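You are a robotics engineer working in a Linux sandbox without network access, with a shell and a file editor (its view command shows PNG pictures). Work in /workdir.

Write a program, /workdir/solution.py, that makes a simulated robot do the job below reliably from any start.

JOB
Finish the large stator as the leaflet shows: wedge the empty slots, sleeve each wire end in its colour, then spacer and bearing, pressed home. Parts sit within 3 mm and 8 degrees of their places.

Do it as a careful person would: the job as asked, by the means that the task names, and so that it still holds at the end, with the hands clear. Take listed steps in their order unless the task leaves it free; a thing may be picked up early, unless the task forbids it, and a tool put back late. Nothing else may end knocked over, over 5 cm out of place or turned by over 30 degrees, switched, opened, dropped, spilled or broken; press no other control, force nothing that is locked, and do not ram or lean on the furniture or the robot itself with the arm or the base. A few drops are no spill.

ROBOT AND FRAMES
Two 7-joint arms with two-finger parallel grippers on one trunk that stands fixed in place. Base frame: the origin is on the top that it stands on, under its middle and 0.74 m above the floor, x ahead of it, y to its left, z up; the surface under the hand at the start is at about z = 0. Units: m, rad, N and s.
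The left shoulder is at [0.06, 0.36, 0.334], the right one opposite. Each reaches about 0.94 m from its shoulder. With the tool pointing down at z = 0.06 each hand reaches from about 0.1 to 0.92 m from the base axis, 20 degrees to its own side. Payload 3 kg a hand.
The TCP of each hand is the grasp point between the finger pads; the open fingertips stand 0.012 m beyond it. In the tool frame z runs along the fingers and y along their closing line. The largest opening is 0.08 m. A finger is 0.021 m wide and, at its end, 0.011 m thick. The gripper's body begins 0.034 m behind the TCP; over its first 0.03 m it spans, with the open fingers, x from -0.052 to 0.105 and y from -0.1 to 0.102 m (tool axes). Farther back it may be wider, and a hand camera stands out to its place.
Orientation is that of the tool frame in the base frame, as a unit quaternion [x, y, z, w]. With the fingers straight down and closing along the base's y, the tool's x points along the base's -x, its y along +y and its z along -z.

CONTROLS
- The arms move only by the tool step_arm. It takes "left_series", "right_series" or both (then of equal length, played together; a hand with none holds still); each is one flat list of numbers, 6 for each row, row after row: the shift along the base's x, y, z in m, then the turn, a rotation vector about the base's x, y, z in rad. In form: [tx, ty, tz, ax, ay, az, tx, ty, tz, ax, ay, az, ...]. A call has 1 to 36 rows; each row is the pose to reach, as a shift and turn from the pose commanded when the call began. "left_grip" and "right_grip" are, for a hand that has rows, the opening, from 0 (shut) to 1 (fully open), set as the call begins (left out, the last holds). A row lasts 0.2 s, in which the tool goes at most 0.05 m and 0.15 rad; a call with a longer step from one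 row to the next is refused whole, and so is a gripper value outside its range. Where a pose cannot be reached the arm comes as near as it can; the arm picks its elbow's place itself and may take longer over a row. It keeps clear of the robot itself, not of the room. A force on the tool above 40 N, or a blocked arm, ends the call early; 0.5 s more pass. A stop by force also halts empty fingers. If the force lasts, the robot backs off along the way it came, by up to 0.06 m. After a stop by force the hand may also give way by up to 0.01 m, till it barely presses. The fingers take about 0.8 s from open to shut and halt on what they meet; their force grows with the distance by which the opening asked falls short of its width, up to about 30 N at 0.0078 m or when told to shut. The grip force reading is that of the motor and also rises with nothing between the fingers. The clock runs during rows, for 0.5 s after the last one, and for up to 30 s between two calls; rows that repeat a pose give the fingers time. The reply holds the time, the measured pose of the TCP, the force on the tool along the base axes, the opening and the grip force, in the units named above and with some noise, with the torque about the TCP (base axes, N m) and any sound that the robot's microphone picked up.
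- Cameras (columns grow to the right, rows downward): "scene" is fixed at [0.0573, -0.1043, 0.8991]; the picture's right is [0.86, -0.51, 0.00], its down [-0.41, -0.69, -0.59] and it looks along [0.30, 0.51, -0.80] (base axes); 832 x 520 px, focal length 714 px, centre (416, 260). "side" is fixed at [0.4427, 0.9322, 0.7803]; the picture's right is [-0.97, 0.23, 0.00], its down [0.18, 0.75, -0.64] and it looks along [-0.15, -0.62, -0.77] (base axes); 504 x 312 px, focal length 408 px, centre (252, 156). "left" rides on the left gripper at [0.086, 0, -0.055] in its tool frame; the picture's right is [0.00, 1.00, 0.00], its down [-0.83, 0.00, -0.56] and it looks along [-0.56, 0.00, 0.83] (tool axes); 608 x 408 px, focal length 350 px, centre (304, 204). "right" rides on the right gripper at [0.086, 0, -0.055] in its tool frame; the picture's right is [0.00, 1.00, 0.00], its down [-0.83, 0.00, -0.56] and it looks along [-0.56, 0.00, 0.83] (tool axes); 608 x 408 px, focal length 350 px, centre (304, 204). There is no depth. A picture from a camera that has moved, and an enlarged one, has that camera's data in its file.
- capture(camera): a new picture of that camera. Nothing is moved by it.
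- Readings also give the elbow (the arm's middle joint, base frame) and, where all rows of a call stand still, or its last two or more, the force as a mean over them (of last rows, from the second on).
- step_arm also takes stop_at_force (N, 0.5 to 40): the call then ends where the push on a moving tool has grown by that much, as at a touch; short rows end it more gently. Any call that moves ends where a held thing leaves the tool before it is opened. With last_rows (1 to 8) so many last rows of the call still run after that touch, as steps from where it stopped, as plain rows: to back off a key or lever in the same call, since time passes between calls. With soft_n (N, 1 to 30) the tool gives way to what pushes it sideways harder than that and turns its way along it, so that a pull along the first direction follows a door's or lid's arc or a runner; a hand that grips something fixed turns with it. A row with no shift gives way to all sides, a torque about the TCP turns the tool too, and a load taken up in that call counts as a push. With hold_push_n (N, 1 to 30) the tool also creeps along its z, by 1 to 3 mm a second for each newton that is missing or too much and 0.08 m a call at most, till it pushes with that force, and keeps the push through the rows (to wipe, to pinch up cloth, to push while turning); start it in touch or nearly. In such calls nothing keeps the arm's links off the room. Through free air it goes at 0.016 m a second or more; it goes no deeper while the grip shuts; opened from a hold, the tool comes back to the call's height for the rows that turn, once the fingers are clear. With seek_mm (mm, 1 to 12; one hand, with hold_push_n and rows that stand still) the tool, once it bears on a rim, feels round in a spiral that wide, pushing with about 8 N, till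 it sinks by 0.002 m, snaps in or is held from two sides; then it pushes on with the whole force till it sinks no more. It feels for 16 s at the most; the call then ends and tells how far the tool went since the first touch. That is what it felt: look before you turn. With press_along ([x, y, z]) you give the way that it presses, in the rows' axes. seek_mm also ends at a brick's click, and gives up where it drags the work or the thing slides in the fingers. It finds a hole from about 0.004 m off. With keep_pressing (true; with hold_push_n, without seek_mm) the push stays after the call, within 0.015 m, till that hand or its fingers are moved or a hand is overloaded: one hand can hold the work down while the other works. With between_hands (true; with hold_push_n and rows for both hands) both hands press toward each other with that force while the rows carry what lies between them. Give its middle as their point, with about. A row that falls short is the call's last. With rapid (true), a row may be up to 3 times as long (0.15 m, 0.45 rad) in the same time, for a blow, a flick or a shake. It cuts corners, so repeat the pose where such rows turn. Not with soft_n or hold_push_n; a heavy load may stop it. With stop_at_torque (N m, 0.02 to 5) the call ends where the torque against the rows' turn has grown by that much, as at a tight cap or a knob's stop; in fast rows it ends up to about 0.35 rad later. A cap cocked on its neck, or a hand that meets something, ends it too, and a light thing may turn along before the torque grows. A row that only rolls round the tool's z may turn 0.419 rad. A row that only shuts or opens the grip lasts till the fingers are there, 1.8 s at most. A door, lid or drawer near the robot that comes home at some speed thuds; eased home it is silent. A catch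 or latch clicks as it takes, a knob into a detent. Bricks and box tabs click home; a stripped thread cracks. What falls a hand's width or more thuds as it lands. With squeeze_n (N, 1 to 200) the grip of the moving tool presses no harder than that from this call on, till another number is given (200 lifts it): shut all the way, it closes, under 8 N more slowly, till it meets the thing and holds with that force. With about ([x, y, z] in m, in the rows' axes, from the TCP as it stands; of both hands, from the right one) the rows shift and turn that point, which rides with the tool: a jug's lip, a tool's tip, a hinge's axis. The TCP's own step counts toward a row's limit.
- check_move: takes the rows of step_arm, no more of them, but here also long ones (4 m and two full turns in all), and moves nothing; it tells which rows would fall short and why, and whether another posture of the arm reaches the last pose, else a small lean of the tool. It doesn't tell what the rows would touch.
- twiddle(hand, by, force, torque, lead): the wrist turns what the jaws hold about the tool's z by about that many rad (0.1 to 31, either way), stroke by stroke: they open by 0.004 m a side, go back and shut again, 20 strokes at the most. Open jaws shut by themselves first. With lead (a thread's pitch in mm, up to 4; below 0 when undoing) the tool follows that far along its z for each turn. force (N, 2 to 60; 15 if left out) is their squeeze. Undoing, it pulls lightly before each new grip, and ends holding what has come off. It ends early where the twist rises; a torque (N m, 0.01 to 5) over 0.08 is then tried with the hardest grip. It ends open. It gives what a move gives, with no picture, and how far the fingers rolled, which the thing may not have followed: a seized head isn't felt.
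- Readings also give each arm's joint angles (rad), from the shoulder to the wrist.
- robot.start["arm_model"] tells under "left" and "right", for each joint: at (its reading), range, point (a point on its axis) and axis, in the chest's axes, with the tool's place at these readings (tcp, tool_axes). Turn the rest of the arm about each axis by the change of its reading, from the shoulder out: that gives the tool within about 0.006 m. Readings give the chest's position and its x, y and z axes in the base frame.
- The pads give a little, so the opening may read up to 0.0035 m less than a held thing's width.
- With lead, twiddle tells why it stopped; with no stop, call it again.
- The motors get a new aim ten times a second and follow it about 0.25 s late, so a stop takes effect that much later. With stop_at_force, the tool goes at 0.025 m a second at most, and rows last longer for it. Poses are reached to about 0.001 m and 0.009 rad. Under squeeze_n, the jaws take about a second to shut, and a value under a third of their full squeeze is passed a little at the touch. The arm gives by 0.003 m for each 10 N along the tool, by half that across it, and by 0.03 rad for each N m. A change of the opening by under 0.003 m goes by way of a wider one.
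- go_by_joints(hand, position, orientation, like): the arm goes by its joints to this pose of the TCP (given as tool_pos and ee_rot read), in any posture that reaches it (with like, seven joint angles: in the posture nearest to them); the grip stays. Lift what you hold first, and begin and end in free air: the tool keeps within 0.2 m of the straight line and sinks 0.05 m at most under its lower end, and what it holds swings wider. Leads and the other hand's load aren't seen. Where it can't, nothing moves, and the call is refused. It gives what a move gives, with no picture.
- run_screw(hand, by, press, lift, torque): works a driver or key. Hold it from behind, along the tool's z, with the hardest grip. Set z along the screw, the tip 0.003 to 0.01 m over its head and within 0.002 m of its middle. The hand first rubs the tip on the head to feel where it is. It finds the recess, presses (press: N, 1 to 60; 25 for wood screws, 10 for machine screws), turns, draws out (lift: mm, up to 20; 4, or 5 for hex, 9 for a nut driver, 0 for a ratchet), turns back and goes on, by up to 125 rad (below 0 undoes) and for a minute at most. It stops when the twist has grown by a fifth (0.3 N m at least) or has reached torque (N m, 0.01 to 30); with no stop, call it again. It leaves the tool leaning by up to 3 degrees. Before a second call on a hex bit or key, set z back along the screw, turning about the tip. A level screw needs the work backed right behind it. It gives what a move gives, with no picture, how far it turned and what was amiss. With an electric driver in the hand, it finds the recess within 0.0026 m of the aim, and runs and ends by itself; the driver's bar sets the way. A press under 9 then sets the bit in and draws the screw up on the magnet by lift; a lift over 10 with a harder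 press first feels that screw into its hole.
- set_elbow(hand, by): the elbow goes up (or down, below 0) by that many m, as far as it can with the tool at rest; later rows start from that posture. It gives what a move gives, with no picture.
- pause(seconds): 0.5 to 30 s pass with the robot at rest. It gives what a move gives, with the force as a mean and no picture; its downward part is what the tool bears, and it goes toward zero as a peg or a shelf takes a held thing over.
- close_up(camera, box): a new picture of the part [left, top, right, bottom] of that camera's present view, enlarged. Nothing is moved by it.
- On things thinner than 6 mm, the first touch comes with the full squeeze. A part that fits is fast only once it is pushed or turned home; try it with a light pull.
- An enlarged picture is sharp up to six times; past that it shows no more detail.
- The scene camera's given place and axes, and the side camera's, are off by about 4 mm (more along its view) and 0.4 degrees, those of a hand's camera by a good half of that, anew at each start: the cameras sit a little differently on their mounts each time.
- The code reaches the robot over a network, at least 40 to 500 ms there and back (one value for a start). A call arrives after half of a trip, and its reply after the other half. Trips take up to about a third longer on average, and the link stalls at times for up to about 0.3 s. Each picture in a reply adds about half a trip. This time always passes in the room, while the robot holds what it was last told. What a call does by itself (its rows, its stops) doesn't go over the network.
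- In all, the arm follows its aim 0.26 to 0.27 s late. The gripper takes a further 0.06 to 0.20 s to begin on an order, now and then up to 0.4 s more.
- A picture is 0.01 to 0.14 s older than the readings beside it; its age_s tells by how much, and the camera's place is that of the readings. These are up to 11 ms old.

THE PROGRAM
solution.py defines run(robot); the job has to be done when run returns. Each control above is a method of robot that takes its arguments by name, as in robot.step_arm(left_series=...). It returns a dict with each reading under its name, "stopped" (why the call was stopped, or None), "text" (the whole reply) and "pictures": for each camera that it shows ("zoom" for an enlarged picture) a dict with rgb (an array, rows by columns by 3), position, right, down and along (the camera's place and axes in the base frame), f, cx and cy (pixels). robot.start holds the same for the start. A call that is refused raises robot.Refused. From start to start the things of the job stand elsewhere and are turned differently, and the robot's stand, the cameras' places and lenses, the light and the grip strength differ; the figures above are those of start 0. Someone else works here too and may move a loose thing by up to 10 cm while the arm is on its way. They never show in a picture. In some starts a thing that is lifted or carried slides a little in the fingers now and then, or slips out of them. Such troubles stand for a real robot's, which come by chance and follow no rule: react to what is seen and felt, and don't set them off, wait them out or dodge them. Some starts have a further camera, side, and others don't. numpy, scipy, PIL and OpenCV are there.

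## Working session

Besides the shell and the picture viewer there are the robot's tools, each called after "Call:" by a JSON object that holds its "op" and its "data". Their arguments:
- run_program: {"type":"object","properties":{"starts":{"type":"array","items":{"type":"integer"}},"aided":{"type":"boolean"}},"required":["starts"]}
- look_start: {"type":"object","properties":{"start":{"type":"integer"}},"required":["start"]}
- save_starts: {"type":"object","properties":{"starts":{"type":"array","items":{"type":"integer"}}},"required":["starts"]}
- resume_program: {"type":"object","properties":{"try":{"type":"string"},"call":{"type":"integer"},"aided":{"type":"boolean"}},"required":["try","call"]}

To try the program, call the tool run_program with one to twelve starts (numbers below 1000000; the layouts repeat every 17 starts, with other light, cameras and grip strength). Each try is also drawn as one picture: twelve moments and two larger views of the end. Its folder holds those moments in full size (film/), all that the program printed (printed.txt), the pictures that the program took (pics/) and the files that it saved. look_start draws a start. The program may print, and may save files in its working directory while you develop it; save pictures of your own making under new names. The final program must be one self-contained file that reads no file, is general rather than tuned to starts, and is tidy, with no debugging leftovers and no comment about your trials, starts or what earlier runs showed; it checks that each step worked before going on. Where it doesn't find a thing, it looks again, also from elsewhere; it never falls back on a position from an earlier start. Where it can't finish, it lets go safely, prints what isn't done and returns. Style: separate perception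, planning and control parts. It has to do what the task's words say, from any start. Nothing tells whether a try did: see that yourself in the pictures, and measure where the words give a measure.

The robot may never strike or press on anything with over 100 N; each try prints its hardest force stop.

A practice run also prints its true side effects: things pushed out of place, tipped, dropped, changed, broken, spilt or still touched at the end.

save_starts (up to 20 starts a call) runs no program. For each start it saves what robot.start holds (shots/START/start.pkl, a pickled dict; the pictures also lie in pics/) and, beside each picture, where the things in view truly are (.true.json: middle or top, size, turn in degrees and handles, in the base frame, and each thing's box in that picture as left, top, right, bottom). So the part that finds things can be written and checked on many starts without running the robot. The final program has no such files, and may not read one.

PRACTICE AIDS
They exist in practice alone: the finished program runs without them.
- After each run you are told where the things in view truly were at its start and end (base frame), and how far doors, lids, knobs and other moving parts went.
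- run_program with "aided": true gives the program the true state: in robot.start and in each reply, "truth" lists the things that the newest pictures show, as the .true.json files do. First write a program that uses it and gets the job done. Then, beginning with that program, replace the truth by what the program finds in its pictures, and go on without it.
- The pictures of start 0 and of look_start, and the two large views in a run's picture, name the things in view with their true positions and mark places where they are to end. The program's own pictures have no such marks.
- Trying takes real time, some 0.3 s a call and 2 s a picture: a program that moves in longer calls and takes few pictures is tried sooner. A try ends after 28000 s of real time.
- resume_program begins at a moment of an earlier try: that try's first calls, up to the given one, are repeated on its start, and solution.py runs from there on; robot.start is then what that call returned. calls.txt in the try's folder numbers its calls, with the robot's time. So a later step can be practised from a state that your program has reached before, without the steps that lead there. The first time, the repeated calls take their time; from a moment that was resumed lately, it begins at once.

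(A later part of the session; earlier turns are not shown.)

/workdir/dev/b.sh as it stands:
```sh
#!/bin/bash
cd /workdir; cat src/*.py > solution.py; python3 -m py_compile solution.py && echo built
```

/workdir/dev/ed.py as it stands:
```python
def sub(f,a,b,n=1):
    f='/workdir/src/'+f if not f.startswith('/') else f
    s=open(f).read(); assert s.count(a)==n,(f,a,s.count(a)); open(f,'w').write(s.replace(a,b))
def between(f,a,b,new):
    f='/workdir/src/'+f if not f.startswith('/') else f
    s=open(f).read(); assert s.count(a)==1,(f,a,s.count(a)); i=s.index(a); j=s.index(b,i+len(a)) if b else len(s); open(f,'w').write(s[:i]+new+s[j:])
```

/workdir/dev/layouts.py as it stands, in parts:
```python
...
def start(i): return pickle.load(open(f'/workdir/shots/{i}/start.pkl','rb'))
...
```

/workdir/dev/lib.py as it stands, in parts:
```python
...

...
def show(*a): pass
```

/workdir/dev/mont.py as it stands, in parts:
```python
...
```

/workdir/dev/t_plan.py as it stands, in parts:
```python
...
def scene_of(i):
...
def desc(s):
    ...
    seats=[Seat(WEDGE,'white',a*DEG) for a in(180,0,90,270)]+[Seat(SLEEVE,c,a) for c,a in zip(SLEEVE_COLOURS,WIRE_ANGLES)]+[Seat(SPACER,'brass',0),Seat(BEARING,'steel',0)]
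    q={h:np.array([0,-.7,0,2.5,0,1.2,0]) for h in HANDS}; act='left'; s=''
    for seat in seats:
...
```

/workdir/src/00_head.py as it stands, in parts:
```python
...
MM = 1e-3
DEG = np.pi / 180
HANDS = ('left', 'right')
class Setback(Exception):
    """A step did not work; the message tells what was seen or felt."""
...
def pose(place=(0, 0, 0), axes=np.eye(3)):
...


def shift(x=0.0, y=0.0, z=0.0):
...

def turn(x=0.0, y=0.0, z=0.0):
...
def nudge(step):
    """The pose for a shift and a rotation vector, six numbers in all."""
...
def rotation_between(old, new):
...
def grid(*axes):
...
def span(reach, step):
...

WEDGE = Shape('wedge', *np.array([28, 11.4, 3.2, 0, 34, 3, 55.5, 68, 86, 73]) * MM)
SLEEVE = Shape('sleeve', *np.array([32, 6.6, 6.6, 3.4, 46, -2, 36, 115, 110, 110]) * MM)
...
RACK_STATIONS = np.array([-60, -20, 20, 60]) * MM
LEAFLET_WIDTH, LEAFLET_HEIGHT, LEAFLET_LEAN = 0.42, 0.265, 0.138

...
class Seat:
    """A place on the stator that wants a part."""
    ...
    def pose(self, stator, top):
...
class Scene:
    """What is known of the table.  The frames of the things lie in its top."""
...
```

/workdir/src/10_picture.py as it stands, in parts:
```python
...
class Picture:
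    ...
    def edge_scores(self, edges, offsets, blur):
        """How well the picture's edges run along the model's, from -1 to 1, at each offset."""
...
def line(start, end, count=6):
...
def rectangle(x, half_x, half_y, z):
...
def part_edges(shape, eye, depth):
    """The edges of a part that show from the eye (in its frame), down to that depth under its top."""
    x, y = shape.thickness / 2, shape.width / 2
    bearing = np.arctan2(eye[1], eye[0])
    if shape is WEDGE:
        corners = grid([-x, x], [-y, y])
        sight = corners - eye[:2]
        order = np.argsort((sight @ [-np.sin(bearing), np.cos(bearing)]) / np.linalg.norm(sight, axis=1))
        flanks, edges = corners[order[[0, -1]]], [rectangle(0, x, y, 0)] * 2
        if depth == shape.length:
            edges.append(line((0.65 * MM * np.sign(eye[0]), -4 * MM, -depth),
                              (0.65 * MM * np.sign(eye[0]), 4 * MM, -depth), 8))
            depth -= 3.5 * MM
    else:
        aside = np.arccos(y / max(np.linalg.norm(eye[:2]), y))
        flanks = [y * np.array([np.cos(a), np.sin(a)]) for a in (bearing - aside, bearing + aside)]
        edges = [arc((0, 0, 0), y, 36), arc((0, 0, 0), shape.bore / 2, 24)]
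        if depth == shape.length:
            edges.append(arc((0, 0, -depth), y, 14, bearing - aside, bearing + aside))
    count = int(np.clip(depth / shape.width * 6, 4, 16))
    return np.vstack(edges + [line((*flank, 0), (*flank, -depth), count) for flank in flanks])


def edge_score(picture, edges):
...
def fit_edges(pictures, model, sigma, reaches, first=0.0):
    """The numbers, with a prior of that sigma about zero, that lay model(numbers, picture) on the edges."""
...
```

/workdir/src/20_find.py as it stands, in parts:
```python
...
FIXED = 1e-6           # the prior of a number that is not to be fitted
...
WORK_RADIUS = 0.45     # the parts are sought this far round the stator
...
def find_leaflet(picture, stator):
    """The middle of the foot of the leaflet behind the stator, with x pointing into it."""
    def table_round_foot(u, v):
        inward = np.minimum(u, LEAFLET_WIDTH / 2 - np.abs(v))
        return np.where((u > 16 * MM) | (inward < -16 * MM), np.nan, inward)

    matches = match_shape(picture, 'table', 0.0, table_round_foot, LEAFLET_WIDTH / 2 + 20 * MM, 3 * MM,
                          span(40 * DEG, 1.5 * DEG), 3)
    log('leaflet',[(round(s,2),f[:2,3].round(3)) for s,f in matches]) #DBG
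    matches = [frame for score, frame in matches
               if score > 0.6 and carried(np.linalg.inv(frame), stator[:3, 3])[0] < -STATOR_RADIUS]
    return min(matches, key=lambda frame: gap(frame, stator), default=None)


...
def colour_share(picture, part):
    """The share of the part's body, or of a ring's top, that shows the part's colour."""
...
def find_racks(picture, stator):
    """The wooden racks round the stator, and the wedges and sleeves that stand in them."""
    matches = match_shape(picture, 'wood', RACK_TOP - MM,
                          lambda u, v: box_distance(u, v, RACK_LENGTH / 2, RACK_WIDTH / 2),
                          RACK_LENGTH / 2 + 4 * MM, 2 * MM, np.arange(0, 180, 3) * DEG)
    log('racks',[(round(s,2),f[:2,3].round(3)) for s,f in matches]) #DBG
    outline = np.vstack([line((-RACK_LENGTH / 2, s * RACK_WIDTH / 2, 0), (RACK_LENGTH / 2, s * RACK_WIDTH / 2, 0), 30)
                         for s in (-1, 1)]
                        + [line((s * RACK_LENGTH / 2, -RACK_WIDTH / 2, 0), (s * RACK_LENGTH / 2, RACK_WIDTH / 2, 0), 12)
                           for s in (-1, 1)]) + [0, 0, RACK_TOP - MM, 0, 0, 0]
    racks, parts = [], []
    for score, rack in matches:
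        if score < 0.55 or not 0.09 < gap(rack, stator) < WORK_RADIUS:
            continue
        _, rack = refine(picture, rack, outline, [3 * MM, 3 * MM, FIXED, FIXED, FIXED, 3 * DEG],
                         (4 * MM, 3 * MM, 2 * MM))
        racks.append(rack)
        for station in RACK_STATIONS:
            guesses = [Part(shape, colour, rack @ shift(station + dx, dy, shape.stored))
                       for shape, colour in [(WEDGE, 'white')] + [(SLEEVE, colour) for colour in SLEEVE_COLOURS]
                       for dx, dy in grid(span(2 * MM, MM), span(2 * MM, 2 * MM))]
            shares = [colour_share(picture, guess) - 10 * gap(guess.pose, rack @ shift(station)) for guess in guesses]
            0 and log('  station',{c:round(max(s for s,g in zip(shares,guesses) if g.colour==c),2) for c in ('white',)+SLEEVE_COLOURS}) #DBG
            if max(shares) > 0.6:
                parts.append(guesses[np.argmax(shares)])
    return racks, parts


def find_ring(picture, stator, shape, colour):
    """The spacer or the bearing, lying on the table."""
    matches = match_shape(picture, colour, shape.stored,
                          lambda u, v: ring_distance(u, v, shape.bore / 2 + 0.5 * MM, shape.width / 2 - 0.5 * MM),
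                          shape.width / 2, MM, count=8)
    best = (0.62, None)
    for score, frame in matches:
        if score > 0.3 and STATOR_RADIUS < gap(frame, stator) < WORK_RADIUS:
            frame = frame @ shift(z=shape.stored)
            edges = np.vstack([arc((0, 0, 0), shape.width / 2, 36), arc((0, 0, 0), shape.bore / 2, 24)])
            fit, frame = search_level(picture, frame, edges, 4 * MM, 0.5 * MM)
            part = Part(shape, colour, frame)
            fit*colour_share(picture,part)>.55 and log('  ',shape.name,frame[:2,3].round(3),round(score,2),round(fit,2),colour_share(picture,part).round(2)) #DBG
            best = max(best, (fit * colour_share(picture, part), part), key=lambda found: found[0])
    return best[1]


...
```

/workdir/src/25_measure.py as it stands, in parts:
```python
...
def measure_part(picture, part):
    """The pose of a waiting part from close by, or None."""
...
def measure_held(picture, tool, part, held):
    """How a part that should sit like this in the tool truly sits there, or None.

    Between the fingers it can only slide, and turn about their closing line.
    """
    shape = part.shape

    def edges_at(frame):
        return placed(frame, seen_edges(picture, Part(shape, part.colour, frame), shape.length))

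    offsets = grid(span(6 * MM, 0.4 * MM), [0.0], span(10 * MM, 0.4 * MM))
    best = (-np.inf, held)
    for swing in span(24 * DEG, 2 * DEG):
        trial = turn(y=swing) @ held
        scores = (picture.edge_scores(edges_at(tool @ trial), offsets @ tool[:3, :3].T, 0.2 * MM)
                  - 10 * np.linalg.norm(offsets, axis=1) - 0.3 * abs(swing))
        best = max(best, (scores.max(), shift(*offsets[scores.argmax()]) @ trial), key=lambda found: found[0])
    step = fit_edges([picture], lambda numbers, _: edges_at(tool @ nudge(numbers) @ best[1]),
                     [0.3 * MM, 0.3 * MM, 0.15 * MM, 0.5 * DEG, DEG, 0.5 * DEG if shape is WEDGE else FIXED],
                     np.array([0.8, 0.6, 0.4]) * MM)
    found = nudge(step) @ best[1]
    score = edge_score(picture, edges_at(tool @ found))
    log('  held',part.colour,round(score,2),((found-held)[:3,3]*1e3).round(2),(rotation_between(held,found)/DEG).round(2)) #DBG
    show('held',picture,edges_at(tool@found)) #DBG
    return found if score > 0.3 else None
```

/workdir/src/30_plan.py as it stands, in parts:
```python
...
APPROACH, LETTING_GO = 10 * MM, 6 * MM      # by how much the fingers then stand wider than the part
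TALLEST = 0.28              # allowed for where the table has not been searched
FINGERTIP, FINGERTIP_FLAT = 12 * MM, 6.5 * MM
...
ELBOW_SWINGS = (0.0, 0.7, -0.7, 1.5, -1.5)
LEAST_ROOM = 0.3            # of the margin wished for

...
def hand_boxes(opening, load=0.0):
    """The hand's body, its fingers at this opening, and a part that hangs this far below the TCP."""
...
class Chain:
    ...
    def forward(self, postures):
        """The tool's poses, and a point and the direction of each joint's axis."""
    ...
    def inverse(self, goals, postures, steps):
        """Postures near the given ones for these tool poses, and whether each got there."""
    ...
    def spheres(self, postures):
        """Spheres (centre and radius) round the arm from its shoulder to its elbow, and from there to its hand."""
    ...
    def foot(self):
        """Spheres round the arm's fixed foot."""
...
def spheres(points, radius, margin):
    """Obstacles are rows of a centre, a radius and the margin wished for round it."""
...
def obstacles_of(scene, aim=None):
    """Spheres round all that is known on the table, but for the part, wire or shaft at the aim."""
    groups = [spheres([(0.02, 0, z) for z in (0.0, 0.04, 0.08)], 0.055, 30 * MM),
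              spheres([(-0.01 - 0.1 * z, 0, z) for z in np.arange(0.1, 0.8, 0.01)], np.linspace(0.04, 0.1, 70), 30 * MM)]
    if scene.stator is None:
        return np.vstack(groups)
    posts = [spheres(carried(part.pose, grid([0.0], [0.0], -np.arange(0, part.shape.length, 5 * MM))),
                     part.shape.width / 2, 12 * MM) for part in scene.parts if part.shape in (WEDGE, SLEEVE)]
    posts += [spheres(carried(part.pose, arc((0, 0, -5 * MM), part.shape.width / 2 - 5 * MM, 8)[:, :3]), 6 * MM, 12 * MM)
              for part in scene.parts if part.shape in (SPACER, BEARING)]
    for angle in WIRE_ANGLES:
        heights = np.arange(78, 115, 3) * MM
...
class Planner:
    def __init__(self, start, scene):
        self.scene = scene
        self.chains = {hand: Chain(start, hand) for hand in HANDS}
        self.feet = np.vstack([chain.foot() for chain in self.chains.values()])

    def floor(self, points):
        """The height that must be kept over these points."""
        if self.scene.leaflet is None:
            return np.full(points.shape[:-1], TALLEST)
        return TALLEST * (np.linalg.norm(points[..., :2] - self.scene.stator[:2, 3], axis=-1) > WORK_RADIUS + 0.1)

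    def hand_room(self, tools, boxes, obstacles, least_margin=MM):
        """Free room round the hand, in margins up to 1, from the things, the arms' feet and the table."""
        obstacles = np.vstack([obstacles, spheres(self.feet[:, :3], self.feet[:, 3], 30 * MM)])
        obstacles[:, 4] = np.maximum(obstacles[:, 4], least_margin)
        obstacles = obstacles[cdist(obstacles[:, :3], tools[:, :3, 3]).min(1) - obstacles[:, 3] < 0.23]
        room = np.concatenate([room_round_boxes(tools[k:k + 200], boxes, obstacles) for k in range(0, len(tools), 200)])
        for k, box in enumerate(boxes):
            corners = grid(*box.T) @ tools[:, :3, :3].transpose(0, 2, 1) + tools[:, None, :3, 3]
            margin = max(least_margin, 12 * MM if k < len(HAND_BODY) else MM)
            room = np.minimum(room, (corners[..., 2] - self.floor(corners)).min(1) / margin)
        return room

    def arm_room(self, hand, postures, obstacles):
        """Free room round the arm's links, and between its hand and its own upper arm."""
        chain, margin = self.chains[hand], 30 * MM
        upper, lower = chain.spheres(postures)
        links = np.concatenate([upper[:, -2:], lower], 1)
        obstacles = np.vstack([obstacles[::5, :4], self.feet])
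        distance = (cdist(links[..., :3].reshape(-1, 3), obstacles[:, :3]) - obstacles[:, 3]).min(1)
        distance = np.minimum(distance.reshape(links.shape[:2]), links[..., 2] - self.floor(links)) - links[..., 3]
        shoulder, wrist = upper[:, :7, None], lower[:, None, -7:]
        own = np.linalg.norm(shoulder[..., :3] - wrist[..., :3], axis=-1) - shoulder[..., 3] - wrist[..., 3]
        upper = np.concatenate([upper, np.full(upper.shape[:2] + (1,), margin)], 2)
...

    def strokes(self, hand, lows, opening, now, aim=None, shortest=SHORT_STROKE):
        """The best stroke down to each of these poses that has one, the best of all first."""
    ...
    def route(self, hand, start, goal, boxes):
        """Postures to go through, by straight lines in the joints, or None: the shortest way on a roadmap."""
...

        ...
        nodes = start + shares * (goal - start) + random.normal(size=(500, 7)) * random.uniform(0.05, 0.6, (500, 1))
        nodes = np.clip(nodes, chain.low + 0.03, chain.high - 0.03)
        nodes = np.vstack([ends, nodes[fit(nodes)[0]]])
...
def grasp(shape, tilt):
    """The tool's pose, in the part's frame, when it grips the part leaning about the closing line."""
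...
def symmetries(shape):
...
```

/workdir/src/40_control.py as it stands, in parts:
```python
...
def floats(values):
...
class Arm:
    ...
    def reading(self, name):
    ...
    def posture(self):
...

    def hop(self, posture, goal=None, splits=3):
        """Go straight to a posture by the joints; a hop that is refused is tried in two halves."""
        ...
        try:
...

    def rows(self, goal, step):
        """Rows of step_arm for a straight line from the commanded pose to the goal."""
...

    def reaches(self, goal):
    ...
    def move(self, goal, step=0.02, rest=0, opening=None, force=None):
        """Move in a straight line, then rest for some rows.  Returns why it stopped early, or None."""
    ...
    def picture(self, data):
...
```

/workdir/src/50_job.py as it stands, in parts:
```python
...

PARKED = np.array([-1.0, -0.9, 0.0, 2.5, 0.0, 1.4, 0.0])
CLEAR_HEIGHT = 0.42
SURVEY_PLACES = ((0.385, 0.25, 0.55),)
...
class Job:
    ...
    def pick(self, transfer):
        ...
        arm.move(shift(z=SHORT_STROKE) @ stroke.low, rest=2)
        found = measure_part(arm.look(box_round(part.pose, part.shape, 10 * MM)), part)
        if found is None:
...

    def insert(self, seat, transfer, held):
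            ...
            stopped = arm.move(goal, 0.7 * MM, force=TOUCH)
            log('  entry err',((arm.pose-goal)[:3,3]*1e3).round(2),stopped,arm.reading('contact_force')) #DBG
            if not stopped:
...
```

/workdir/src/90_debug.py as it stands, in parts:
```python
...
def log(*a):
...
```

```bash
cd /workdir/runs/016_start5; grep -v "^  *spacer\|^  *bearing\|^racks\|^leaflet\|refused" log.txt | cut -c1-150; python3 ../../dev/mont.py /tmp/m.png 3 0.8 d*held.jpg; cd /workdir; python3 - <<'E'
exec(open('/workdir/dev/t_plan.py').read().split("if __name__")[0])
pl=Planner(start(5),Scene())
for q in ([0.85,-0.6,-1.6,2.2,-0.6,1.2,0],[0.85,-0.4,-1.8,2.1,-0.4,1.2,0],[0.85,-0.3,-1.6,2.2,-0.3,1.1,-.8]):
    t,p,a=pl.chains['left'].forward(np.array([q])); print(t[0,:3,3],t[0,:3,2],t[0,:3,0],p[0,3],p[0,5])
E
```

```text
stator score 0.7
calibrate [ 0.81  2.42 -0.   -0.    0.    2.24  1.39  1.75  2.14  1.33  1.77 -3.18] [0.8, 0.75, 0.78, 0.76]
wedge at 180 degrees left 2.89 tilt 0 t 38.9
  part white 0.91 1.0 [ 0.09 -0.18  0.  ] [0.06 0.03 0.02]
  pick err [-0.36 -0.09  0.4 ] None
  width 0.0101 [ 0.5 -0.4  0.7]
  stator 0.54 [-0.29  0.35 -0.08] [-0.   -0.    0.08]
  held white 0.59 [-0.05 -0.46  0.36] [-0.04  0.41  0.  ]
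  hover err [ 1.08 -1.03 -1.18]
  entry err [-0.52 -0.53 -0.88] None [ 0.7 -0.3 -0.2]
  down err [-0.22 -0.63  0.22] None [-0.9  1.4  0.1]
wedge at 0 degrees left 1.63 tilt 14 t 96.3
  part white 0.88 1.0 [-0.34 -1.07 -0.  ] [-0.12  0.14 -0.05]
  pick err [-0.14  0.2   0.58] None
  width 0.0107 [0.3 0.6 0.5]
  stator 0.77 [ 0.35 -0.46  0.02] [ 0.    0.   -0.06]
  held white 0.66 [ 1.02 -0.27 -3.16] [0.27 4.34 0.03]
  hover err [ 0.46 -0.62 -0.26]
  entry err [-0.04 -0.02  4.14] stopped in row 5 (left hand): the force on the tool changed by as much as was asked; the commanded pose now lies on th
  stator 0.71 [-0.3  -0.03  0.07] [ 0. -0. -0.]
  held white 0.56 [-1.57 -0.1   1.08] [ 0.15  0.68 -0.03]
  hover err [0.45 0.13 0.66]
  entry err [0.35 0.33 2.86] stopped in row 7 (left hand): the force on the tool changed by as much as was asked; the commanded pose now lies on the r
  stator 0.7 [-0.13  0.04 -0.15] [-0.    0.    0.05]
  held white 0.7 [-0.84 -0.23  3.15] [-0.27 -4.16 -0.01]
  hover err [ 0.09 -1.41 -0.33]
  entry err [ 0.09 -1.41  0.37] None [0.6 1.1 0.2]
  down err [-0.21  0.29 -0.33] None [-1.2  0.   0.5]
wedge at 90 degrees right 3.03 tilt 0 t 152.5
calibrate [ 1.11  0.97  0.   -0.    0.   -7.01 -1.54 -0.27  0.29  2.57  1.41 -2.56] [0.76, 0.75, 0.67, 0.77]
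[0.385 0.729 0.239] [-0.104 -0.147 -0.984] [-0.914 -0.377  0.153] [0.003 0.55  0.594] [0.326 0.726 0.456]
[0.322 0.802 0.252] [-0.111 -0.177 -0.978] [-0.732 -0.651  0.201] [0.028 0.519 0.618] [0.281 0.781 0.472]
[0.409 0.717 0.263] [-0.084 -0.12  -0.989] [-0.971  0.231  0.054] [0.059 0.486 0.635] [0.353 0.695 0.48 ]
```

View /tmp/m.png

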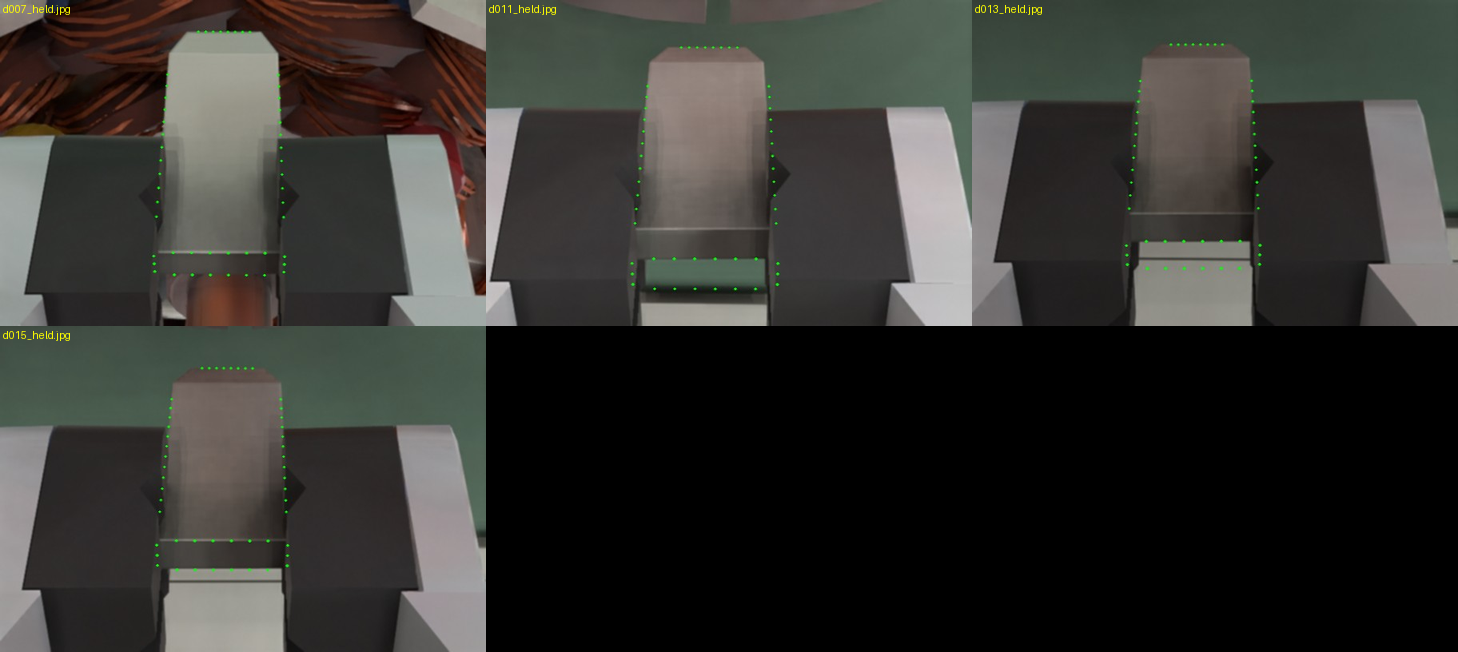

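```bash
cd /workdir; python3 - <<'E'
exec(open('/workdir/dev/t_plan.py').read().split("if __name__")[0])
pl=Planner(start(5),Scene())
for q in ([0.85,-0.25,-2.0,1.6,-0.2,1.3,0],[0.85,-0.25,-2.1,1.5,-0.2,1.4,-.8],[0.85,0.3,-2.0,2.0,0.3,1.4,-.8],[0.85,0.2,-2.1,1.9,0.2,1.4,-.8]):
    t,p,a=pl.chains['left'].forward(np.array([q])); print(t[0,:3,3],t[0,:3,2],t[0,:3,0],p[0,3],p[0,5])
E
```

```text
[0.246 0.958 0.468] [ 0.084  0.114 -0.99 ] [-0.414 -0.899 -0.139] [0.043 0.493 0.632] [0.193 0.855 0.661]
[0.178 0.975 0.493] [ 0.05   0.104 -0.993] [-0.897 -0.433 -0.091] [0.035 0.496 0.63 ] [0.141 0.87  0.689]
[0.324 0.786 0.396] [-0.023 -0.118 -0.993] [-0.898 -0.434  0.072] [0.157 0.364 0.646] [0.301 0.728 0.612]
[0.273 0.838 0.435] [ 0.008 -0.057 -0.998] [-0.876 -0.481  0.021] [0.128 0.391 0.652] [0.248 0.765 0.646]
```

```bash
cd /workdir; python3 - <<'E'
exec(open('/workdir/dev/ed.py').read())
sub('50_job.py',"PARKED = np.array([-1.0, -0.9, 0.0, 2.5, 0.0, 1.4, 0.0])\n","")
sub('30_plan.py',"LEAST_ROOM = 0.3 ","PARKED = np.array([0.85, 0.3, -2.15, 2.05, 0.25, 1.6, -0.8])    # turned outward, its shoulder edge-on to the work\nLEAST_ROOM = 0.3 ")
sub('30_plan.py',"np.linspace(0.04, 0.1, 70)","np.linspace(0.04, 0.07, 70)")
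sub('30_plan.py','''        self.feet = np.vstack([chain.foot() for chain in self.chains.values()])
''','''        self.feet = np.vstack([chain.foot() for chain in self.chains.values()])
        self.idle_arm = {hand: np.concatenate(self.chains[other].spheres(PARKED[None]), 1)[0]
                         for hand, other in zip(HANDS, HANDS[::-1])}
''')
sub('30_plan.py','''        obstacles = np.vstack([obstacles[::5, :4], self.feet])
''','''        obstacles = np.vstack([obstacles[::5, :4], self.feet, self.idle_arm[hand] + [0, 0, 0, 25 * MM]])
''')
between('40_control.py','    def hop(','    def rows(','''    def hop(self, posture, goal=None):
        """Go straight to a posture by the joints.

        Close to the robot's own body that is refused: such a hop is halved, and its last bit goes by rows.
        """
        tool = self.planner.chains[self.hand].forward(posture[None])[0][0] if goal is None else goal
        try:
            self.reply = self.robot.go_by_joints(hand=self.hand, position=floats(tool[:3, 3]), like=floats(posture),
                                                 orientation=floats(Rotation.from_matrix(tool[:3, :3]).as_quat()))
            stopped = self.reply['stopped']
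            self.aim = self.pose if stopped else tool
        except self.robot.Refused:
            log('  refused',self.posture,posture) #DBG
            if np.abs(posture - self.posture).max() > 0.4 and np.linalg.norm(tool - self.aim) > 0.15:
                self.hop((self.posture + posture) / 2)
                return self.hop(posture, goal)
            stopped = self.move(tool) if self.reaches(tool) else 'out of reach'
        if np.abs(self.posture-posture).max()>.15: log('  other posture',self.posture,posture) #DBG
        if stopped:
            raise Setback(f'the arm did not get there ({stopped})')

''')
between('10_picture.py',"        flanks, edges = corners","    else:\n        aside",'''        flanks, edges = corners[order[[0, -1]]], [rectangle(0, x, y, 0)]
        if depth == shape.length:
            depth, side = depth - 3.5 * MM, np.sign(eye[0])
            tips = [(side * 0.65 * MM, s * 4.2 * MM, -shape.length) for s in (-1, 1)]
            edges += [line(*tips, 8), line((side * x, -y, -depth), (side * x, y, -depth))]
            edges += [line(tip, (side * x, s * y, -depth), 5) for s, tip in zip((-1, 1), tips)]
''')
between('25_measure.py',"    offsets = grid(span(6 * MM, 0.4","",'''    def fitted(first):
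        step = fit_edges([picture], lambda numbers, _: edges_at(tool @ nudge(numbers) @ first),
                         [0.3 * MM, 0.5 * MM, 0.15 * MM, 0.5 * DEG, DEG, 0.5 * DEG if shape is WEDGE else FIXED],
                         np.array([1.0, 0.8, 0.6, 0.4]) * MM)
        return edge_score(picture, edges_at(tool @ nudge(step) @ first)), nudge(step) @ first

    score, found = fitted(held)
    offsets, slides = grid(span(6 * MM, 0.4 * MM), [found[1, 3] - held[1, 3]], span(10 * MM, 0.4 * MM)), []
    for swing in span(24 * DEG, 2 * DEG):
        trial = turn(y=swing) @ held
        scores = picture.edge_scores(edges_at(tool @ trial), offsets @ tool[:3, :3].T, 0.15 * MM)
        slides.append((scores.max(), shift(*offsets[scores.argmax()]) @ trial))
    slid_score, slid = fitted(max(slides, key=lambda slide: slide[0])[1])
    log('  held',part.colour,*[(round(s,2),((f-held)[:3,3]*1e3).round(2),(rotation_between(held,f)/DEG).round(1)) for s,f in((score,found),(slid_score,slid))]) #DBG
    if slid_score > score + 0.1:
        score, found = slid_score, slid
    show('held',picture,edges_at(tool@found)) #DBG
    return found if score > 0.3 else None


''')
sub('50_job.py',"((arm.pose-goal)[:3,3]*1e3).round(2),stopped,arm.reading('contact_force'))","((arm.pose-goal)[:3,3]*1e3).round(2),str(stopped)[:60],arm.reading('contact_force'))",2)
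sub('20_find.py',"    log('leaflet'","    0 and log('leaflet'")
sub('20_find.py',"    log('racks'","    0 and log('racks'")
sub('20_find.py',"fit*colour_share(picture,part)>.55 and","0 and")
E
dev/b.sh
```

```text
built
```

Call:
{"op": "run_program", "data": {"starts": [5,0,3]}}

```text
start 5: the program ran to its end; ended at 84 s after 34 calls; force stops 0; side effects: fs wedge is still touched; picture: runs/018_start5/film.png
truly, at the start (base frame, m): red sleeve middle [0.444, -0.014, 0.03], turned -105.0 degrees; yellow sleeve middle [0.423, -0.091, 0.03], turned -105.0 degrees; blue sleeve middle [0.454, 0.025, 0.03], turned -105.0 degrees; black sleeve middle [0.434, -0.053, 0.03], turned -105.0 degrees; slot wedge middle [0.379, 0.416, 0.02], turned -119.0 degrees; slot wedge middle [0.36, 0.381, 0.02], turned -119.0 degrees; slot wedge middle [0.341, 0.346, 0.02], turned -119.0 degrees; slot wedge middle [0.321, 0.311, 0.02], turned -119.0 degrees; brass spacer middle [0.471, 0.256, 0.006], turned 6.0 degrees; shielded bearing middle [0.277, 0.049, 0.005], turned 122.0 degrees; stator leaflet middle [0.618, 0.196, 0.133], turned -91.0 degrees; folded blue shorts middle [0.33, 0.683, 0.024], turned -89.0 degrees; folded grey shorts middle [0.324, 0.674, 0.008], turned -91.0 degrees; large stator middle [0.36, 0.17, 0.061], turned -90.0 degrees; sleeve rack middle [0.439, -0.033, 0.014], turned -105.0 degrees; wedge rack middle [0.35, 0.363, 0.008], turned -119.0 degrees
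truly, at the end (base frame, m): red sleeve middle [0.444, -0.014, 0.03], turned -105.0 degrees; yellow sleeve middle [0.423, -0.091, 0.03], turned -105.0 degrees; blue sleeve middle [0.454, 0.025, 0.03], turned -105.0 degrees; black sleeve middle [0.434, -0.053, 0.03], turned -105.0 degrees; slot wedge middle [0.303, 0.17, 0.124], turned 74.0 degrees; slot wedge middle [0.359, 0.38, 0.02], turned -119.0 degrees; slot wedge middle [0.34, 0.345, 0.02], turned -119.0 degrees; slot wedge middle [0.321, 0.31, 0.02], turned -119.0 degrees; brass spacer middle [0.471, 0.256, 0.006], turned 6.0 degrees; shielded bearing middle [0.277, 0.049, 0.005], turned 122.0 degrees; large stator middle [0.36, 0.17, 0.061], turned -90.0 degrees; wedge rack middle [0.35, 0.363, 0.008], turned -119.0 degrees; sleeve rack middle [0.439, -0.033, 0.014], turned -105.0 degrees; stator leaflet middle [0.618, 0.196, 0.133], turned -91.0 degrees; rotor ring middle [0.29, -0.69, 0.009], turned -90.0 degrees; wound stator middle [0.45, -0.69, 0.061], turned -90.0 degrees
Not done: out of reach

start 0: the program ran to its end; ended at 79 s after 41 calls; force stops 0; side effects: fs wedge is still touched; picture: runs/018_start0/film.png
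truly, at the start (base frame, m): red sleeve middle [0.407, 0.211, 0.03], turned -78.0 degrees; yellow sleeve middle [0.424, 0.133, 0.03], turned -78.0 degrees; blue sleeve middle [0.398, 0.25, 0.03], turned -78.0 degrees; black sleeve middle [0.415, 0.172, 0.03], turned -78.0 degrees; slot wedge middle [0.414, 0.618, 0.02], turned -110.0 degrees; slot wedge middle [0.4, 0.581, 0.02], turned -110.0 degrees; slot wedge middle [0.386, 0.543, 0.02], turned -110.0 degrees; slot wedge middle [0.373, 0.506, 0.02], turned -110.0 degrees; brass spacer middle [0.215, 0.593, 0.006], turned 100.0 degrees; shielded bearing middle [0.463, 0.315, 0.005], turned -26.0 degrees; large stator middle [0.36, 0.37, 0.061], turned -90.0 degrees; wedge rack middle [0.393, 0.562, 0.008], turned -110.0 degrees; upper motor cover middle [0.415, -0.055, 0.021], turned -70.0 degrees; cover screw middle [0.505, -0.235, 0.041], turned -90.0 degrees; stator leaflet middle [0.641, 0.367, 0.133], turned -89.0 degrees; ceiling fan motor leaflet middle [0.637, -0.28, 0.133], turned -90.0 degrees
truly, at the end (base frame, m): red sleeve middle [0.407, 0.211, 0.03], turned -78.0 degrees; yellow sleeve middle [0.424, 0.133, 0.03], turned -78.0 degrees; blue sleeve middle [0.398, 0.25, 0.03], turned -78.0 degrees; black sleeve middle [0.415, 0.172, 0.03], turned -78.0 degrees; slot wedge middle [0.414, 0.618, 0.02], turned -110.0 degrees; slot wedge middle [0.4, 0.581, 0.02], turned -110.0 degrees; slot wedge middle [0.305, 0.369, 0.158], turned 180.0 degrees; slot wedge middle [0.373, 0.506, 0.02], turned -110.0 degrees; brass spacer middle [0.215, 0.593, 0.006], turned 100.0 degrees; shielded bearing middle [0.463, 0.315, 0.005], turned -26.0 degrees; large stator middle [0.36, 0.37, 0.061], turned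 -90.0 degrees; sleeve rack middle [0.411, 0.191, 0.014], turned -78.0 degrees; wedge rack middle [0.393, 0.562, 0.008], turned -110.0 degrees; stator leaflet middle [0.641, 0.367, 0.133], turned -89.0 degrees
Not done: out of reach

start 3: the program ran to its end; ended at 7 s after 3 calls; force stops 0; side effects: none; picture: runs/018_start3/film.png
truly, at the start (base frame, m): red sleeve middle [0.155, 0.009, 0.03], turned -55.0 degrees; yellow sleeve middle [0.2, -0.056, 0.03], turned -55.0 degrees; blue sleeve middle [0.132, 0.042, 0.03], turned -55.0 degrees; black sleeve middle [0.178, -0.024, 0.03], turned -55.0 degrees; slot wedge middle [0.187, 0.283, 0.02], turned -86.0 degrees; slot wedge middle [0.19, 0.243, 0.02], turned -86.0 degrees; slot wedge middle [0.193, 0.203, 0.02], turned -86.0 degrees; slot wedge middle [0.196, 0.163, 0.02], turned -86.0 degrees; brass spacer middle [0.396, 0.227, 0.006], turned -20.0 degrees; shielded bearing middle [0.344, -0.072, 0.005], turned -5.0 degrees; stator leaflet middle [0.579, 0.084, 0.133], turned -88.0 degrees; large stator middle [0.31, 0.12, 0.061], turned -90.0 degrees; folded blue shorts middle [0.28, 0.633, 0.024], turned -89.0 degrees; folded grey shorts middle [0.274, 0.624, 0.008], turned -91.0 degrees
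truly, at the end (base frame, m): red sleeve middle [0.155, 0.009, 0.03], turned -55.0 degrees; yellow sleeve middle [0.2, -0.056, 0.03], turned -55.0 degrees; blue sleeve middle [0.132, 0.042, 0.03], turned -55.0 degrees; black sleeve middle [0.178, -0.024, 0.03], turned -55.0 degrees; slot wedge middle [0.187, 0.283, 0.02], turned -86.0 degrees; slot wedge middle [0.19, 0.243, 0.02], turned -86.0 degrees; slot wedge middle [0.193, 0.203, 0.02], turned -86.0 degrees; slot wedge middle [0.196, 0.163, 0.02], turned -86.0 degrees; brass spacer middle [0.396, 0.227, 0.006], turned -20.0 degrees; shielded bearing middle [0.344, -0.072, 0.005], turned -5.0 degrees; stator leaflet middle [0.579, 0.084, 0.133], turned -88.0 degrees
Not done: the arm did not get there (stopped (right hand): the arm was blocked (hand on something outside); the commanded pose is now the measured one)
```

```bash
cd /workdir; cat runs/018_start5/log.txt runs/018_start0/log.txt; python3 dev/mont.py /tmp/m.png 2 0.6 runs/018_start3/film.png runs/018_start5/film.png; ls runs/018_start3/film
```

```text
stator score 0.72
calibrate [ 1.79  2.59  0.   -0.    0.   -1.92  1.55  2.03  2.06  2.66  1.11  0.86] [0.79, 0.76, 0.77, 0.77]
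wedge at 180 degrees left 2.9 tilt 0 t 42.9
  part white 0.9 1.0 [ 0.26 -0.21  0.  ] [ 0.01 -0.07  0.04]
  pick err [0.18 0.37 0.3 ] None
  width 0.0103 [-0.6 -0.2  0.5]
stator score 0.72
calibrate [  0.89   0.71  -0.    -0.     0.     9.01   1.     0.25   5.24  -1.84   3.47 -10.77] [0.81, 0.79, 0.75, 0.78]
wedge at 180 degrees left 3.87 tilt 7 t 39.2
  part white 0.8 1.0 [ 2.51 -1.54 -0.  ] [-0.08  0.08  0.02]
  pick err [-0.41  0.    1.  ] None
  width 0.0101 [ 0.3  1.  -0.7]
  refused [ 0.499 -1.04  -0.78   2.96  -0.632  1.288  0.597] [ 1.047 -1.716 -1.345  2.965 -1.276  1.83   0.903]
  refused [ 0.73  -1.306 -1.023  2.971 -0.909  1.496  0.71 ] [ 1.047 -1.716 -1.345  2.965 -1.276  1.83   0.903]
  refused [ 0.85  -1.415 -1.152  2.974 -1.047  1.578  0.771] [ 1.047 -1.716 -1.345  2.965 -1.276  1.83   0.903]
  other posture [ 0.827 -1.127 -1.124  3.016 -0.991  1.276  0.686] [ 1.047 -1.716 -1.345  2.965 -1.276  1.83   0.903]
00_0s.png
01_0s.png
02_0s.png
03_7s.png
04_7s.png
05_7s.png
06_7s.png
07_7s.png
08_7s.png
09_7s.png
10_7s.png
11_7s.png
```

View /workdir/runs/018_start3/film.png

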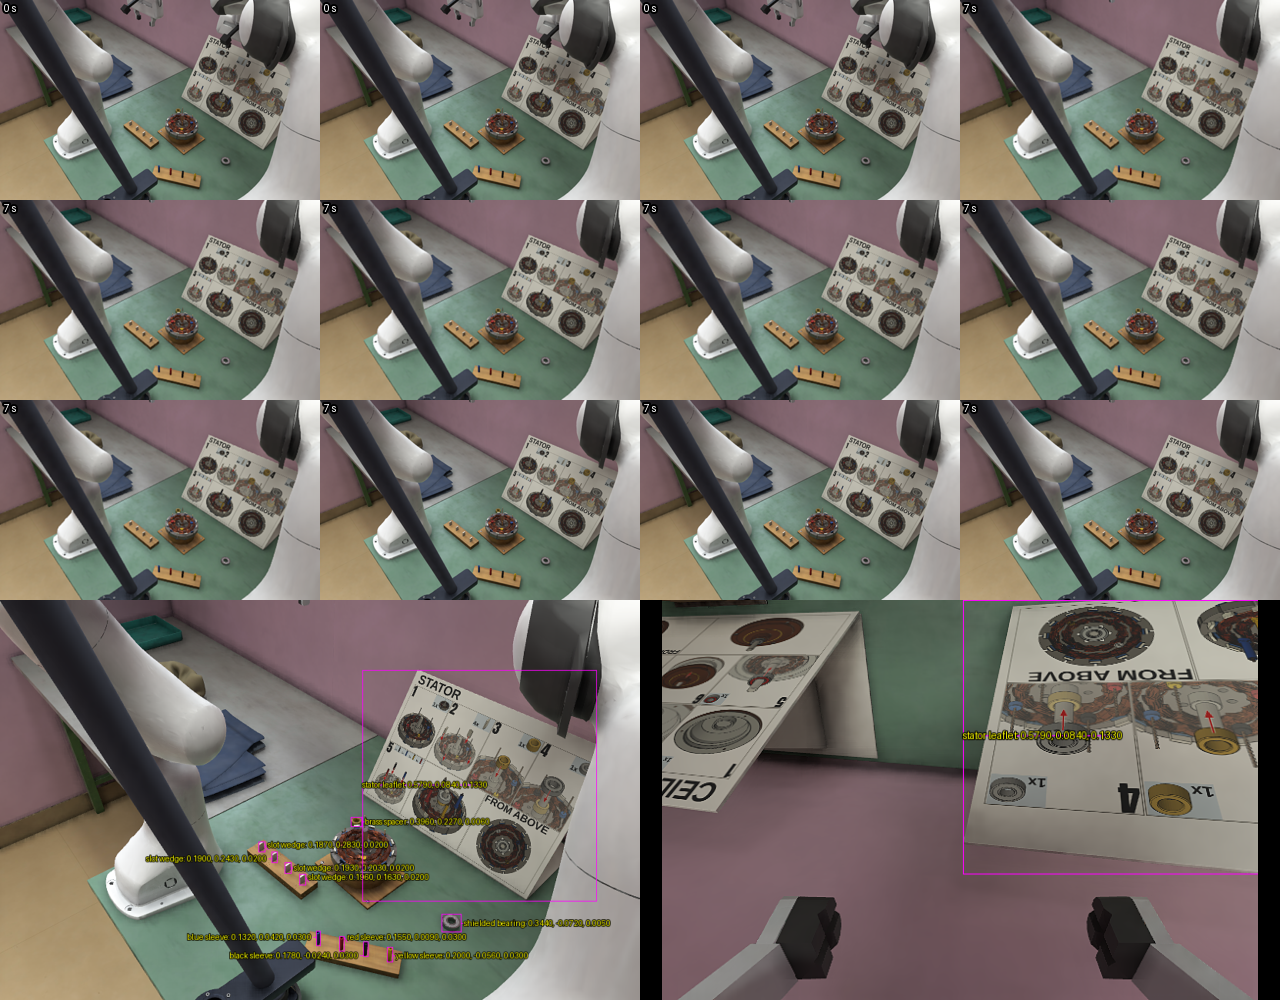

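```bash
cd /workdir; python3 - <<'E'
exec(open('/workdir/dev/ed.py').read())
sub('00_head.py',"55.5, 68, 86, 73]","55.5, 68, 90, 73]")
sub('00_head.py',"LEAFLET_WIDTH, LEAFLET_HEIGHT, LEAFLET_LEAN = 0.42, 0.265, 0.138","LEAFLET_WIDTH, LEAFLET_HEIGHT, LEAFLET_LEAN, LEAFLET_DEPTH = 0.42, 0.265, 0.138, 0.193")
sub('30_plan.py',"TALLEST = 0.28              # allowed for where the table has not been searched","TALLEST, FARTHEST = 0.28, 0.64              # height and depth allowed for where the table has not been searched")
between('30_plan.py',"    def floor(self, points):","    def hand_room(",'''    def headroom(self, points):
        """How far these points are from the table, from unsearched things on it, and from the wall behind it."""
        floor, wall = TALLEST, FARTHEST
        if self.scene.leaflet is not None:
            floor = TALLEST * (np.linalg.norm(points[..., :2] - self.scene.stator[:2, 3], axis=-1) > WORK_RADIUS + 0.1)
            wall = self.scene.leaflet[0, 3] + LEAFLET_DEPTH - 20 * MM
        return np.minimum(points[..., 2] - floor, wall - points[..., 0])

''')
sub('30_plan.py',"(corners[..., 2] - self.floor(corners)).min(1) / margin","self.headroom(corners).min(1) / margin")
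sub('30_plan.py',"links[..., 2] - self.floor(links))","self.headroom(links))")
sub('50_job.py',"        found = measure_part(arm.look","        part.pose = stroke.low @ transfer.held\n        found = measure_part(arm.look")
sub('/workdir/dev/t_plan.py',"q={h:np.array([0,-.7,0,2.5,0,1.2,0]) for h in HANDS}","q={'left':np.array([0,-.7,0,2.5,0,1.2,0]),'right':PARKED}")
E
dev/b.sh; (OMP_NUM_THREADS=1 python3 dev/t_plan.py 0 1 2 3 4 5 6 7 8 > /tmp/p1.txt &  OMP_NUM_THREADS=1 python3 dev/t_plan.py 9 10 11 12 13 14 15 16 > /tmp/p2.txt; wait); cat /tmp/p1.txt /tmp/p2.txt
```

```text
built
0  whi:L-7 2.9 12 whi:L-0 1.0 21 whi:L-0 1.9 11 whi:L-21 2.2 11 bla:L-0 1.1 11 red:L-14 1.8 11 yel:L-14 1.8 11 blu:L-0 1.2 11 bra:L-14 1.8 11 ste:L-14 1.5 11 42s
1  whi:L-14 3.1 11 whi:L-21 2.1 11 whi:L-30 2.8 11 whi:L-40 4.1 11 bla:L-0 0.5 11 red:L-7 1.3 11 yel:L14 1.6 11 blu:L-0 1.0 11 bra:L-14 2.2 11 ste:L-21 4.0 11 57s
2  whi:L-7 3.1 12 whi:L-14 1.7 21 whi:L-21 2.3 11 whi:L-30 2.6 11 bla:L-0 1.1 11 red:L-14 1.7 11 yel:L-14 1.8 11 blu:L-0 1.2 11 bra:L-7 1.4 11 ste:L14 1.5 11 56s
3  whi:R7 4.1 01s whi:R-0t 1.8 11 whi:R-0t 0.2 11 whi:R14t 2.1 12s bla:R-0 0.4 11 red:R14 0.9 11 yel:R-0 0.8 11 blu:R21 1.3 11 bra:R-0 0.5 11 ste:R-0 0.1 11 58s
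4  whi:L-7 3.9 12 whi:L-21 2.4 21 whi:L-30 2.7 11 whi:L-14t 2.3 11 bla:L-40 4.0 11 red:R-7 5.9 02 yel:R-0 0.9 22 blu:R-14 2.7 22s bra:L-14 3.6 11 ste:L-7 1.4 11 114s
5  whi:L-14 1.6 11 whi:L-14 1.5 11 whi:L-14t 2.9 11 whi:L-30 2.8 11 bla:L-0 0.3 11 red:L-0 1.3 11 yel:L-0 0.5 11 blu:L-0 0.2 11 bra:L-0 0.3 11 ste:L-0 0.3 11 41s
6  whi:L-14 3.0 11 whi:L-30 2.6 11 whi:R-0 2.9 01 whi:R-0 0.4 11 bla:R-0 0.8 11 red:R-0 0.1 11 yel:R-7 1.5 11 blu:R-0 0.1 11 bra:R-7 0.8 11 ste:R-0 0.1 11 63s
7  whi:R-0 3.3 01 whi:R7 1.0 12 whi:R21 2.0 21 whi:R30 2.4 11 bla:R14 1.1 11 red:R14 1.2 11 yel:R-0 0.2 11 blu:R14 1.8 11 bra:R21 2.4 22 ste:R-0 0.3 11 58s
8  whi:R-0 3.7 01 whi:R7 1.5 12s whi:R21 2.0 11 whi:R30 3.4 11s bla:R-0 0.3 11 red:R-0 0.1 11 yel:R-0 0.2 11 blu:R-0 0.1 11 bra:R-0 0.1 11 ste:R-0 0.3 11 50s
9  whi:L-7 3.2 12 whi:L-14 2.0 21 whi:L30 2.4 11 whi:L-40 2.8 11 bla:L14 1.4 11 red:L21 1.7 11 yel:L14 1.7 11 blu:L21 2.4 11 bra:L7 1.4 11 ste:L-14 1.4 11 64s
10  whi:L-7 1.6 11 whi:L-7 1.2 11 whi:L-14 2.3 11 whi:L-21 2.4 11 bla:L-0 0.2 11 red:L-0 1.2 11 yel:L-0 0.4 11 blu:L-0 0.1 11 bra:R7 4.2 02s ste:R-0 0.1 11 58s
11  whi:L-14 3.5 11 whi:L-30 2.9 11 whi:R-0 3.5 01 whi:R7 1.5 12s bla:R-14 1.5 11 red:R-7 1.4 11 yel:R-14 2.0 11 blu:R-0 0.9 11 bra:R-0 0.1 11 ste:R-0 0.1 11 79s
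12  whi:L-14 2.6 11 whi:L-14 1.5 11 whi:L-21 2.3 11 whi:L-40 3.5 11 bla:L-14 1.7 11 red:L-21 1.9 11 yel:L-14 1.5 11 blu:L-21 2.6 11 brass:NONE ste:L-7 5.0 20s 96s
13  whi:L-14 2.8 11 whi:L-30 2.4 11 whi:R-0 3.2 01 whi:R-0 0.4 11 bla:R-0 0.1 11 red:R-0 0.1 11 yel:R-0 0.7 11 blu:R-0 0.0 11 bra:R-0 1.0 11 ste:R21 1.7 12 70s
14  whi:L-21 4.1 11 whi:L-7 3.2 11 whi:L-14t 2.3 11 whi:L-7t 3.4 11 bla:L7 1.2 11 red:L14 2.0 11 yel:L14 1.7 11 blu:L14 2.0 11 bra:L21 2.0 11 ste:L7 1.6 11 51s
15  whi:R-0 3.3 01 whi:R-0 1.3 12s whi:R-0t 0.4 11 whi:R-7t 1.2 22 yel:R-0 0.7 11 blu:R-0 0.1 11 brass:NONE ste:R-0 0.1 11 54s
16  whi:R-7 4.4 01 whi:R14 3.4 12s whi:R-0t 0.1 11 whi:R14t 1.4 22 bla:R-0 0.7 11 red:R-0 0.3 11 yel:R-0 0.8 11 blu:R-0 0.1 11 bra:R-0 1.4 11 ste:R14 1.1 11 45s
```

```bash
cd /workdir; python3 - <<'E'
exec(open('/workdir/dev/ed.py').read())
sub('30_plan.py',"LEAST_ROOM = 0.3 ","FOLDED = np.array([[heading, -0.8, 0, 2.45, 0, 1.4, -0.8] for heading in (0.6, 0.0, -1.3)])    # stops on any way\nLEAST_ROOM = 0.3 ")
sub('30_plan.py',"nodes = np.clip(nodes, chain.low + 0.03, chain.high - 0.03)","nodes = np.clip(np.vstack([FOLDED, nodes]), chain.low + 0.03, chain.high - 0.03)")
E
cat > /tmp/t.py <<'E'
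exec(open('/workdir/dev/t_plan.py').read().split("if __name__")[0])
for i in range(17):
    st=start(i); pl=Planner(st,Scene()); ch=pl.chains['right']; q=np.array([st['right_joint angles']]); g=ch.forward(q)[0]; g[0,2,3]=.42
    q=ch.inverse(g,q,20)[0][0]; t=time.time(); r=pl.route('right',q,PARKED,hand_boxes(.08)); print(i,None if r is None else len(r),round(time.time()-t,1),end='; ')
print()
sc=scene_of(0); pl=Planner(start(0),sc); tgt=Seat(WEDGE,'white',np.pi).pose(sc.stator,WEDGE.release); ob=obstacles_of(sc,tgt); ch=pl.chains['left']
for tilt in np.array([0,7,-7,14,-14,18,-18,21,-21,30,-30])*DEG:
    tools=tgt@symmetries(WEDGE)@grasp(WEDGE,tilt)
    print(round(tilt/DEG),pl.hand_room(tools,hand_boxes(.0174),ob),tools[:,0,2])
    for s in pl.strokes('left',tools,.0174,FOLDED[1],tgt): print('    ',desc(s),round(s.cost,2),s.posture,s.high[2,3],pl.arm_room('left',s.posture[None],ob),ch.inverse(s.low[None],s.posture[None],20)[0])
E
python3 /tmp/t.py
```

```text
0 None 2.8; 1 None 2.5; 2 None 3.9; 3 None 3.9; 4 None 2.8; 5 None 2.8; 6 None 3.8; 7 None 3.9; 8 None 4.3; 9 None 4.4; 10 None 3.7; 11 None 3.5; 12 None 3.7; 13 None 3.4; 14 None 3.5; 15 None 4.1; 16 None 3.9; 
0 [1. 1.] [0. 0.]
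7 [1. 1.] [ 0.122 -0.122]
       -0/ -7 2.48 [ 1.046 -1.716 -1.345  2.965 -1.277  1.831  0.892] 0.18 [0.991] [[ 0.976 -1.698 -1.729  2.994 -1.654  1.756  0.843]]
-7 [1. 1.] [-0.122  0.122]
      180/  7 2.43 [ 1.046 -1.716 -1.345  2.965 -1.277  1.831 -2.249] 0.18 [1.] [[ 0.976 -1.698 -1.729  2.994 -1.654  1.756 -2.299]]
14 [1.    0.934] [ 0.242 -0.242]
       -0/-14 2.72 [ 1.152 -1.716 -1.36   2.878 -1.203  1.915  0.944] 0.18 [1.] [[ 1.087 -1.709 -1.695  2.908 -1.534  1.834  0.889]]
-14 [0.934 1.   ] [-0.242  0.242]
      180/ 14 2.7 [ 1.152 -1.716 -1.36   2.878 -1.203  1.915 -2.198] 0.18 [1.] [[ 1.087 -1.709 -1.695  2.908 -1.534  1.834 -2.252]]
18 [1.    0.728] [ 0.309 -0.309]
       -0/-18 2.63 [-0.038 -0.506  0.003  2.967 -0.011  0.995 -0.028] 0.18 [1.] [[-0.042 -0.164  0.005  2.998 -0.018  0.622 -0.021]]
-18 [0.728 1.   ] [-0.309  0.309]
      180/ 18 2.71 [-0.038 -0.506  0.003  2.967 -0.011  0.995 -3.169] 0.18 [1.] [[-0.042 -0.164  0.005  2.998 -0.018  0.622 -3.162]]
21 [1.   0.58] [ 0.358 -0.358]
       -0/-21 2.77 [-0.037 -0.463  0.004  2.932 -0.012  1.039 -0.026] 0.18 [1.] [[-0.041 -0.137  0.005  2.962 -0.019  0.684 -0.019]]
-21 [0.58 1.  ] [-0.358  0.358]
      180/ 21 2.85 [-0.037 -0.463  0.004  2.932 -0.012  1.039 -3.167] 0.18 [1.] [[-0.041 -0.137  0.005  2.962 -0.019  0.684 -3.16 ]]
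30 [ 1.    -0.169] [ 0.5 -0.5]
-30 [0.173 1.   ] [-0.5  0.5]
```

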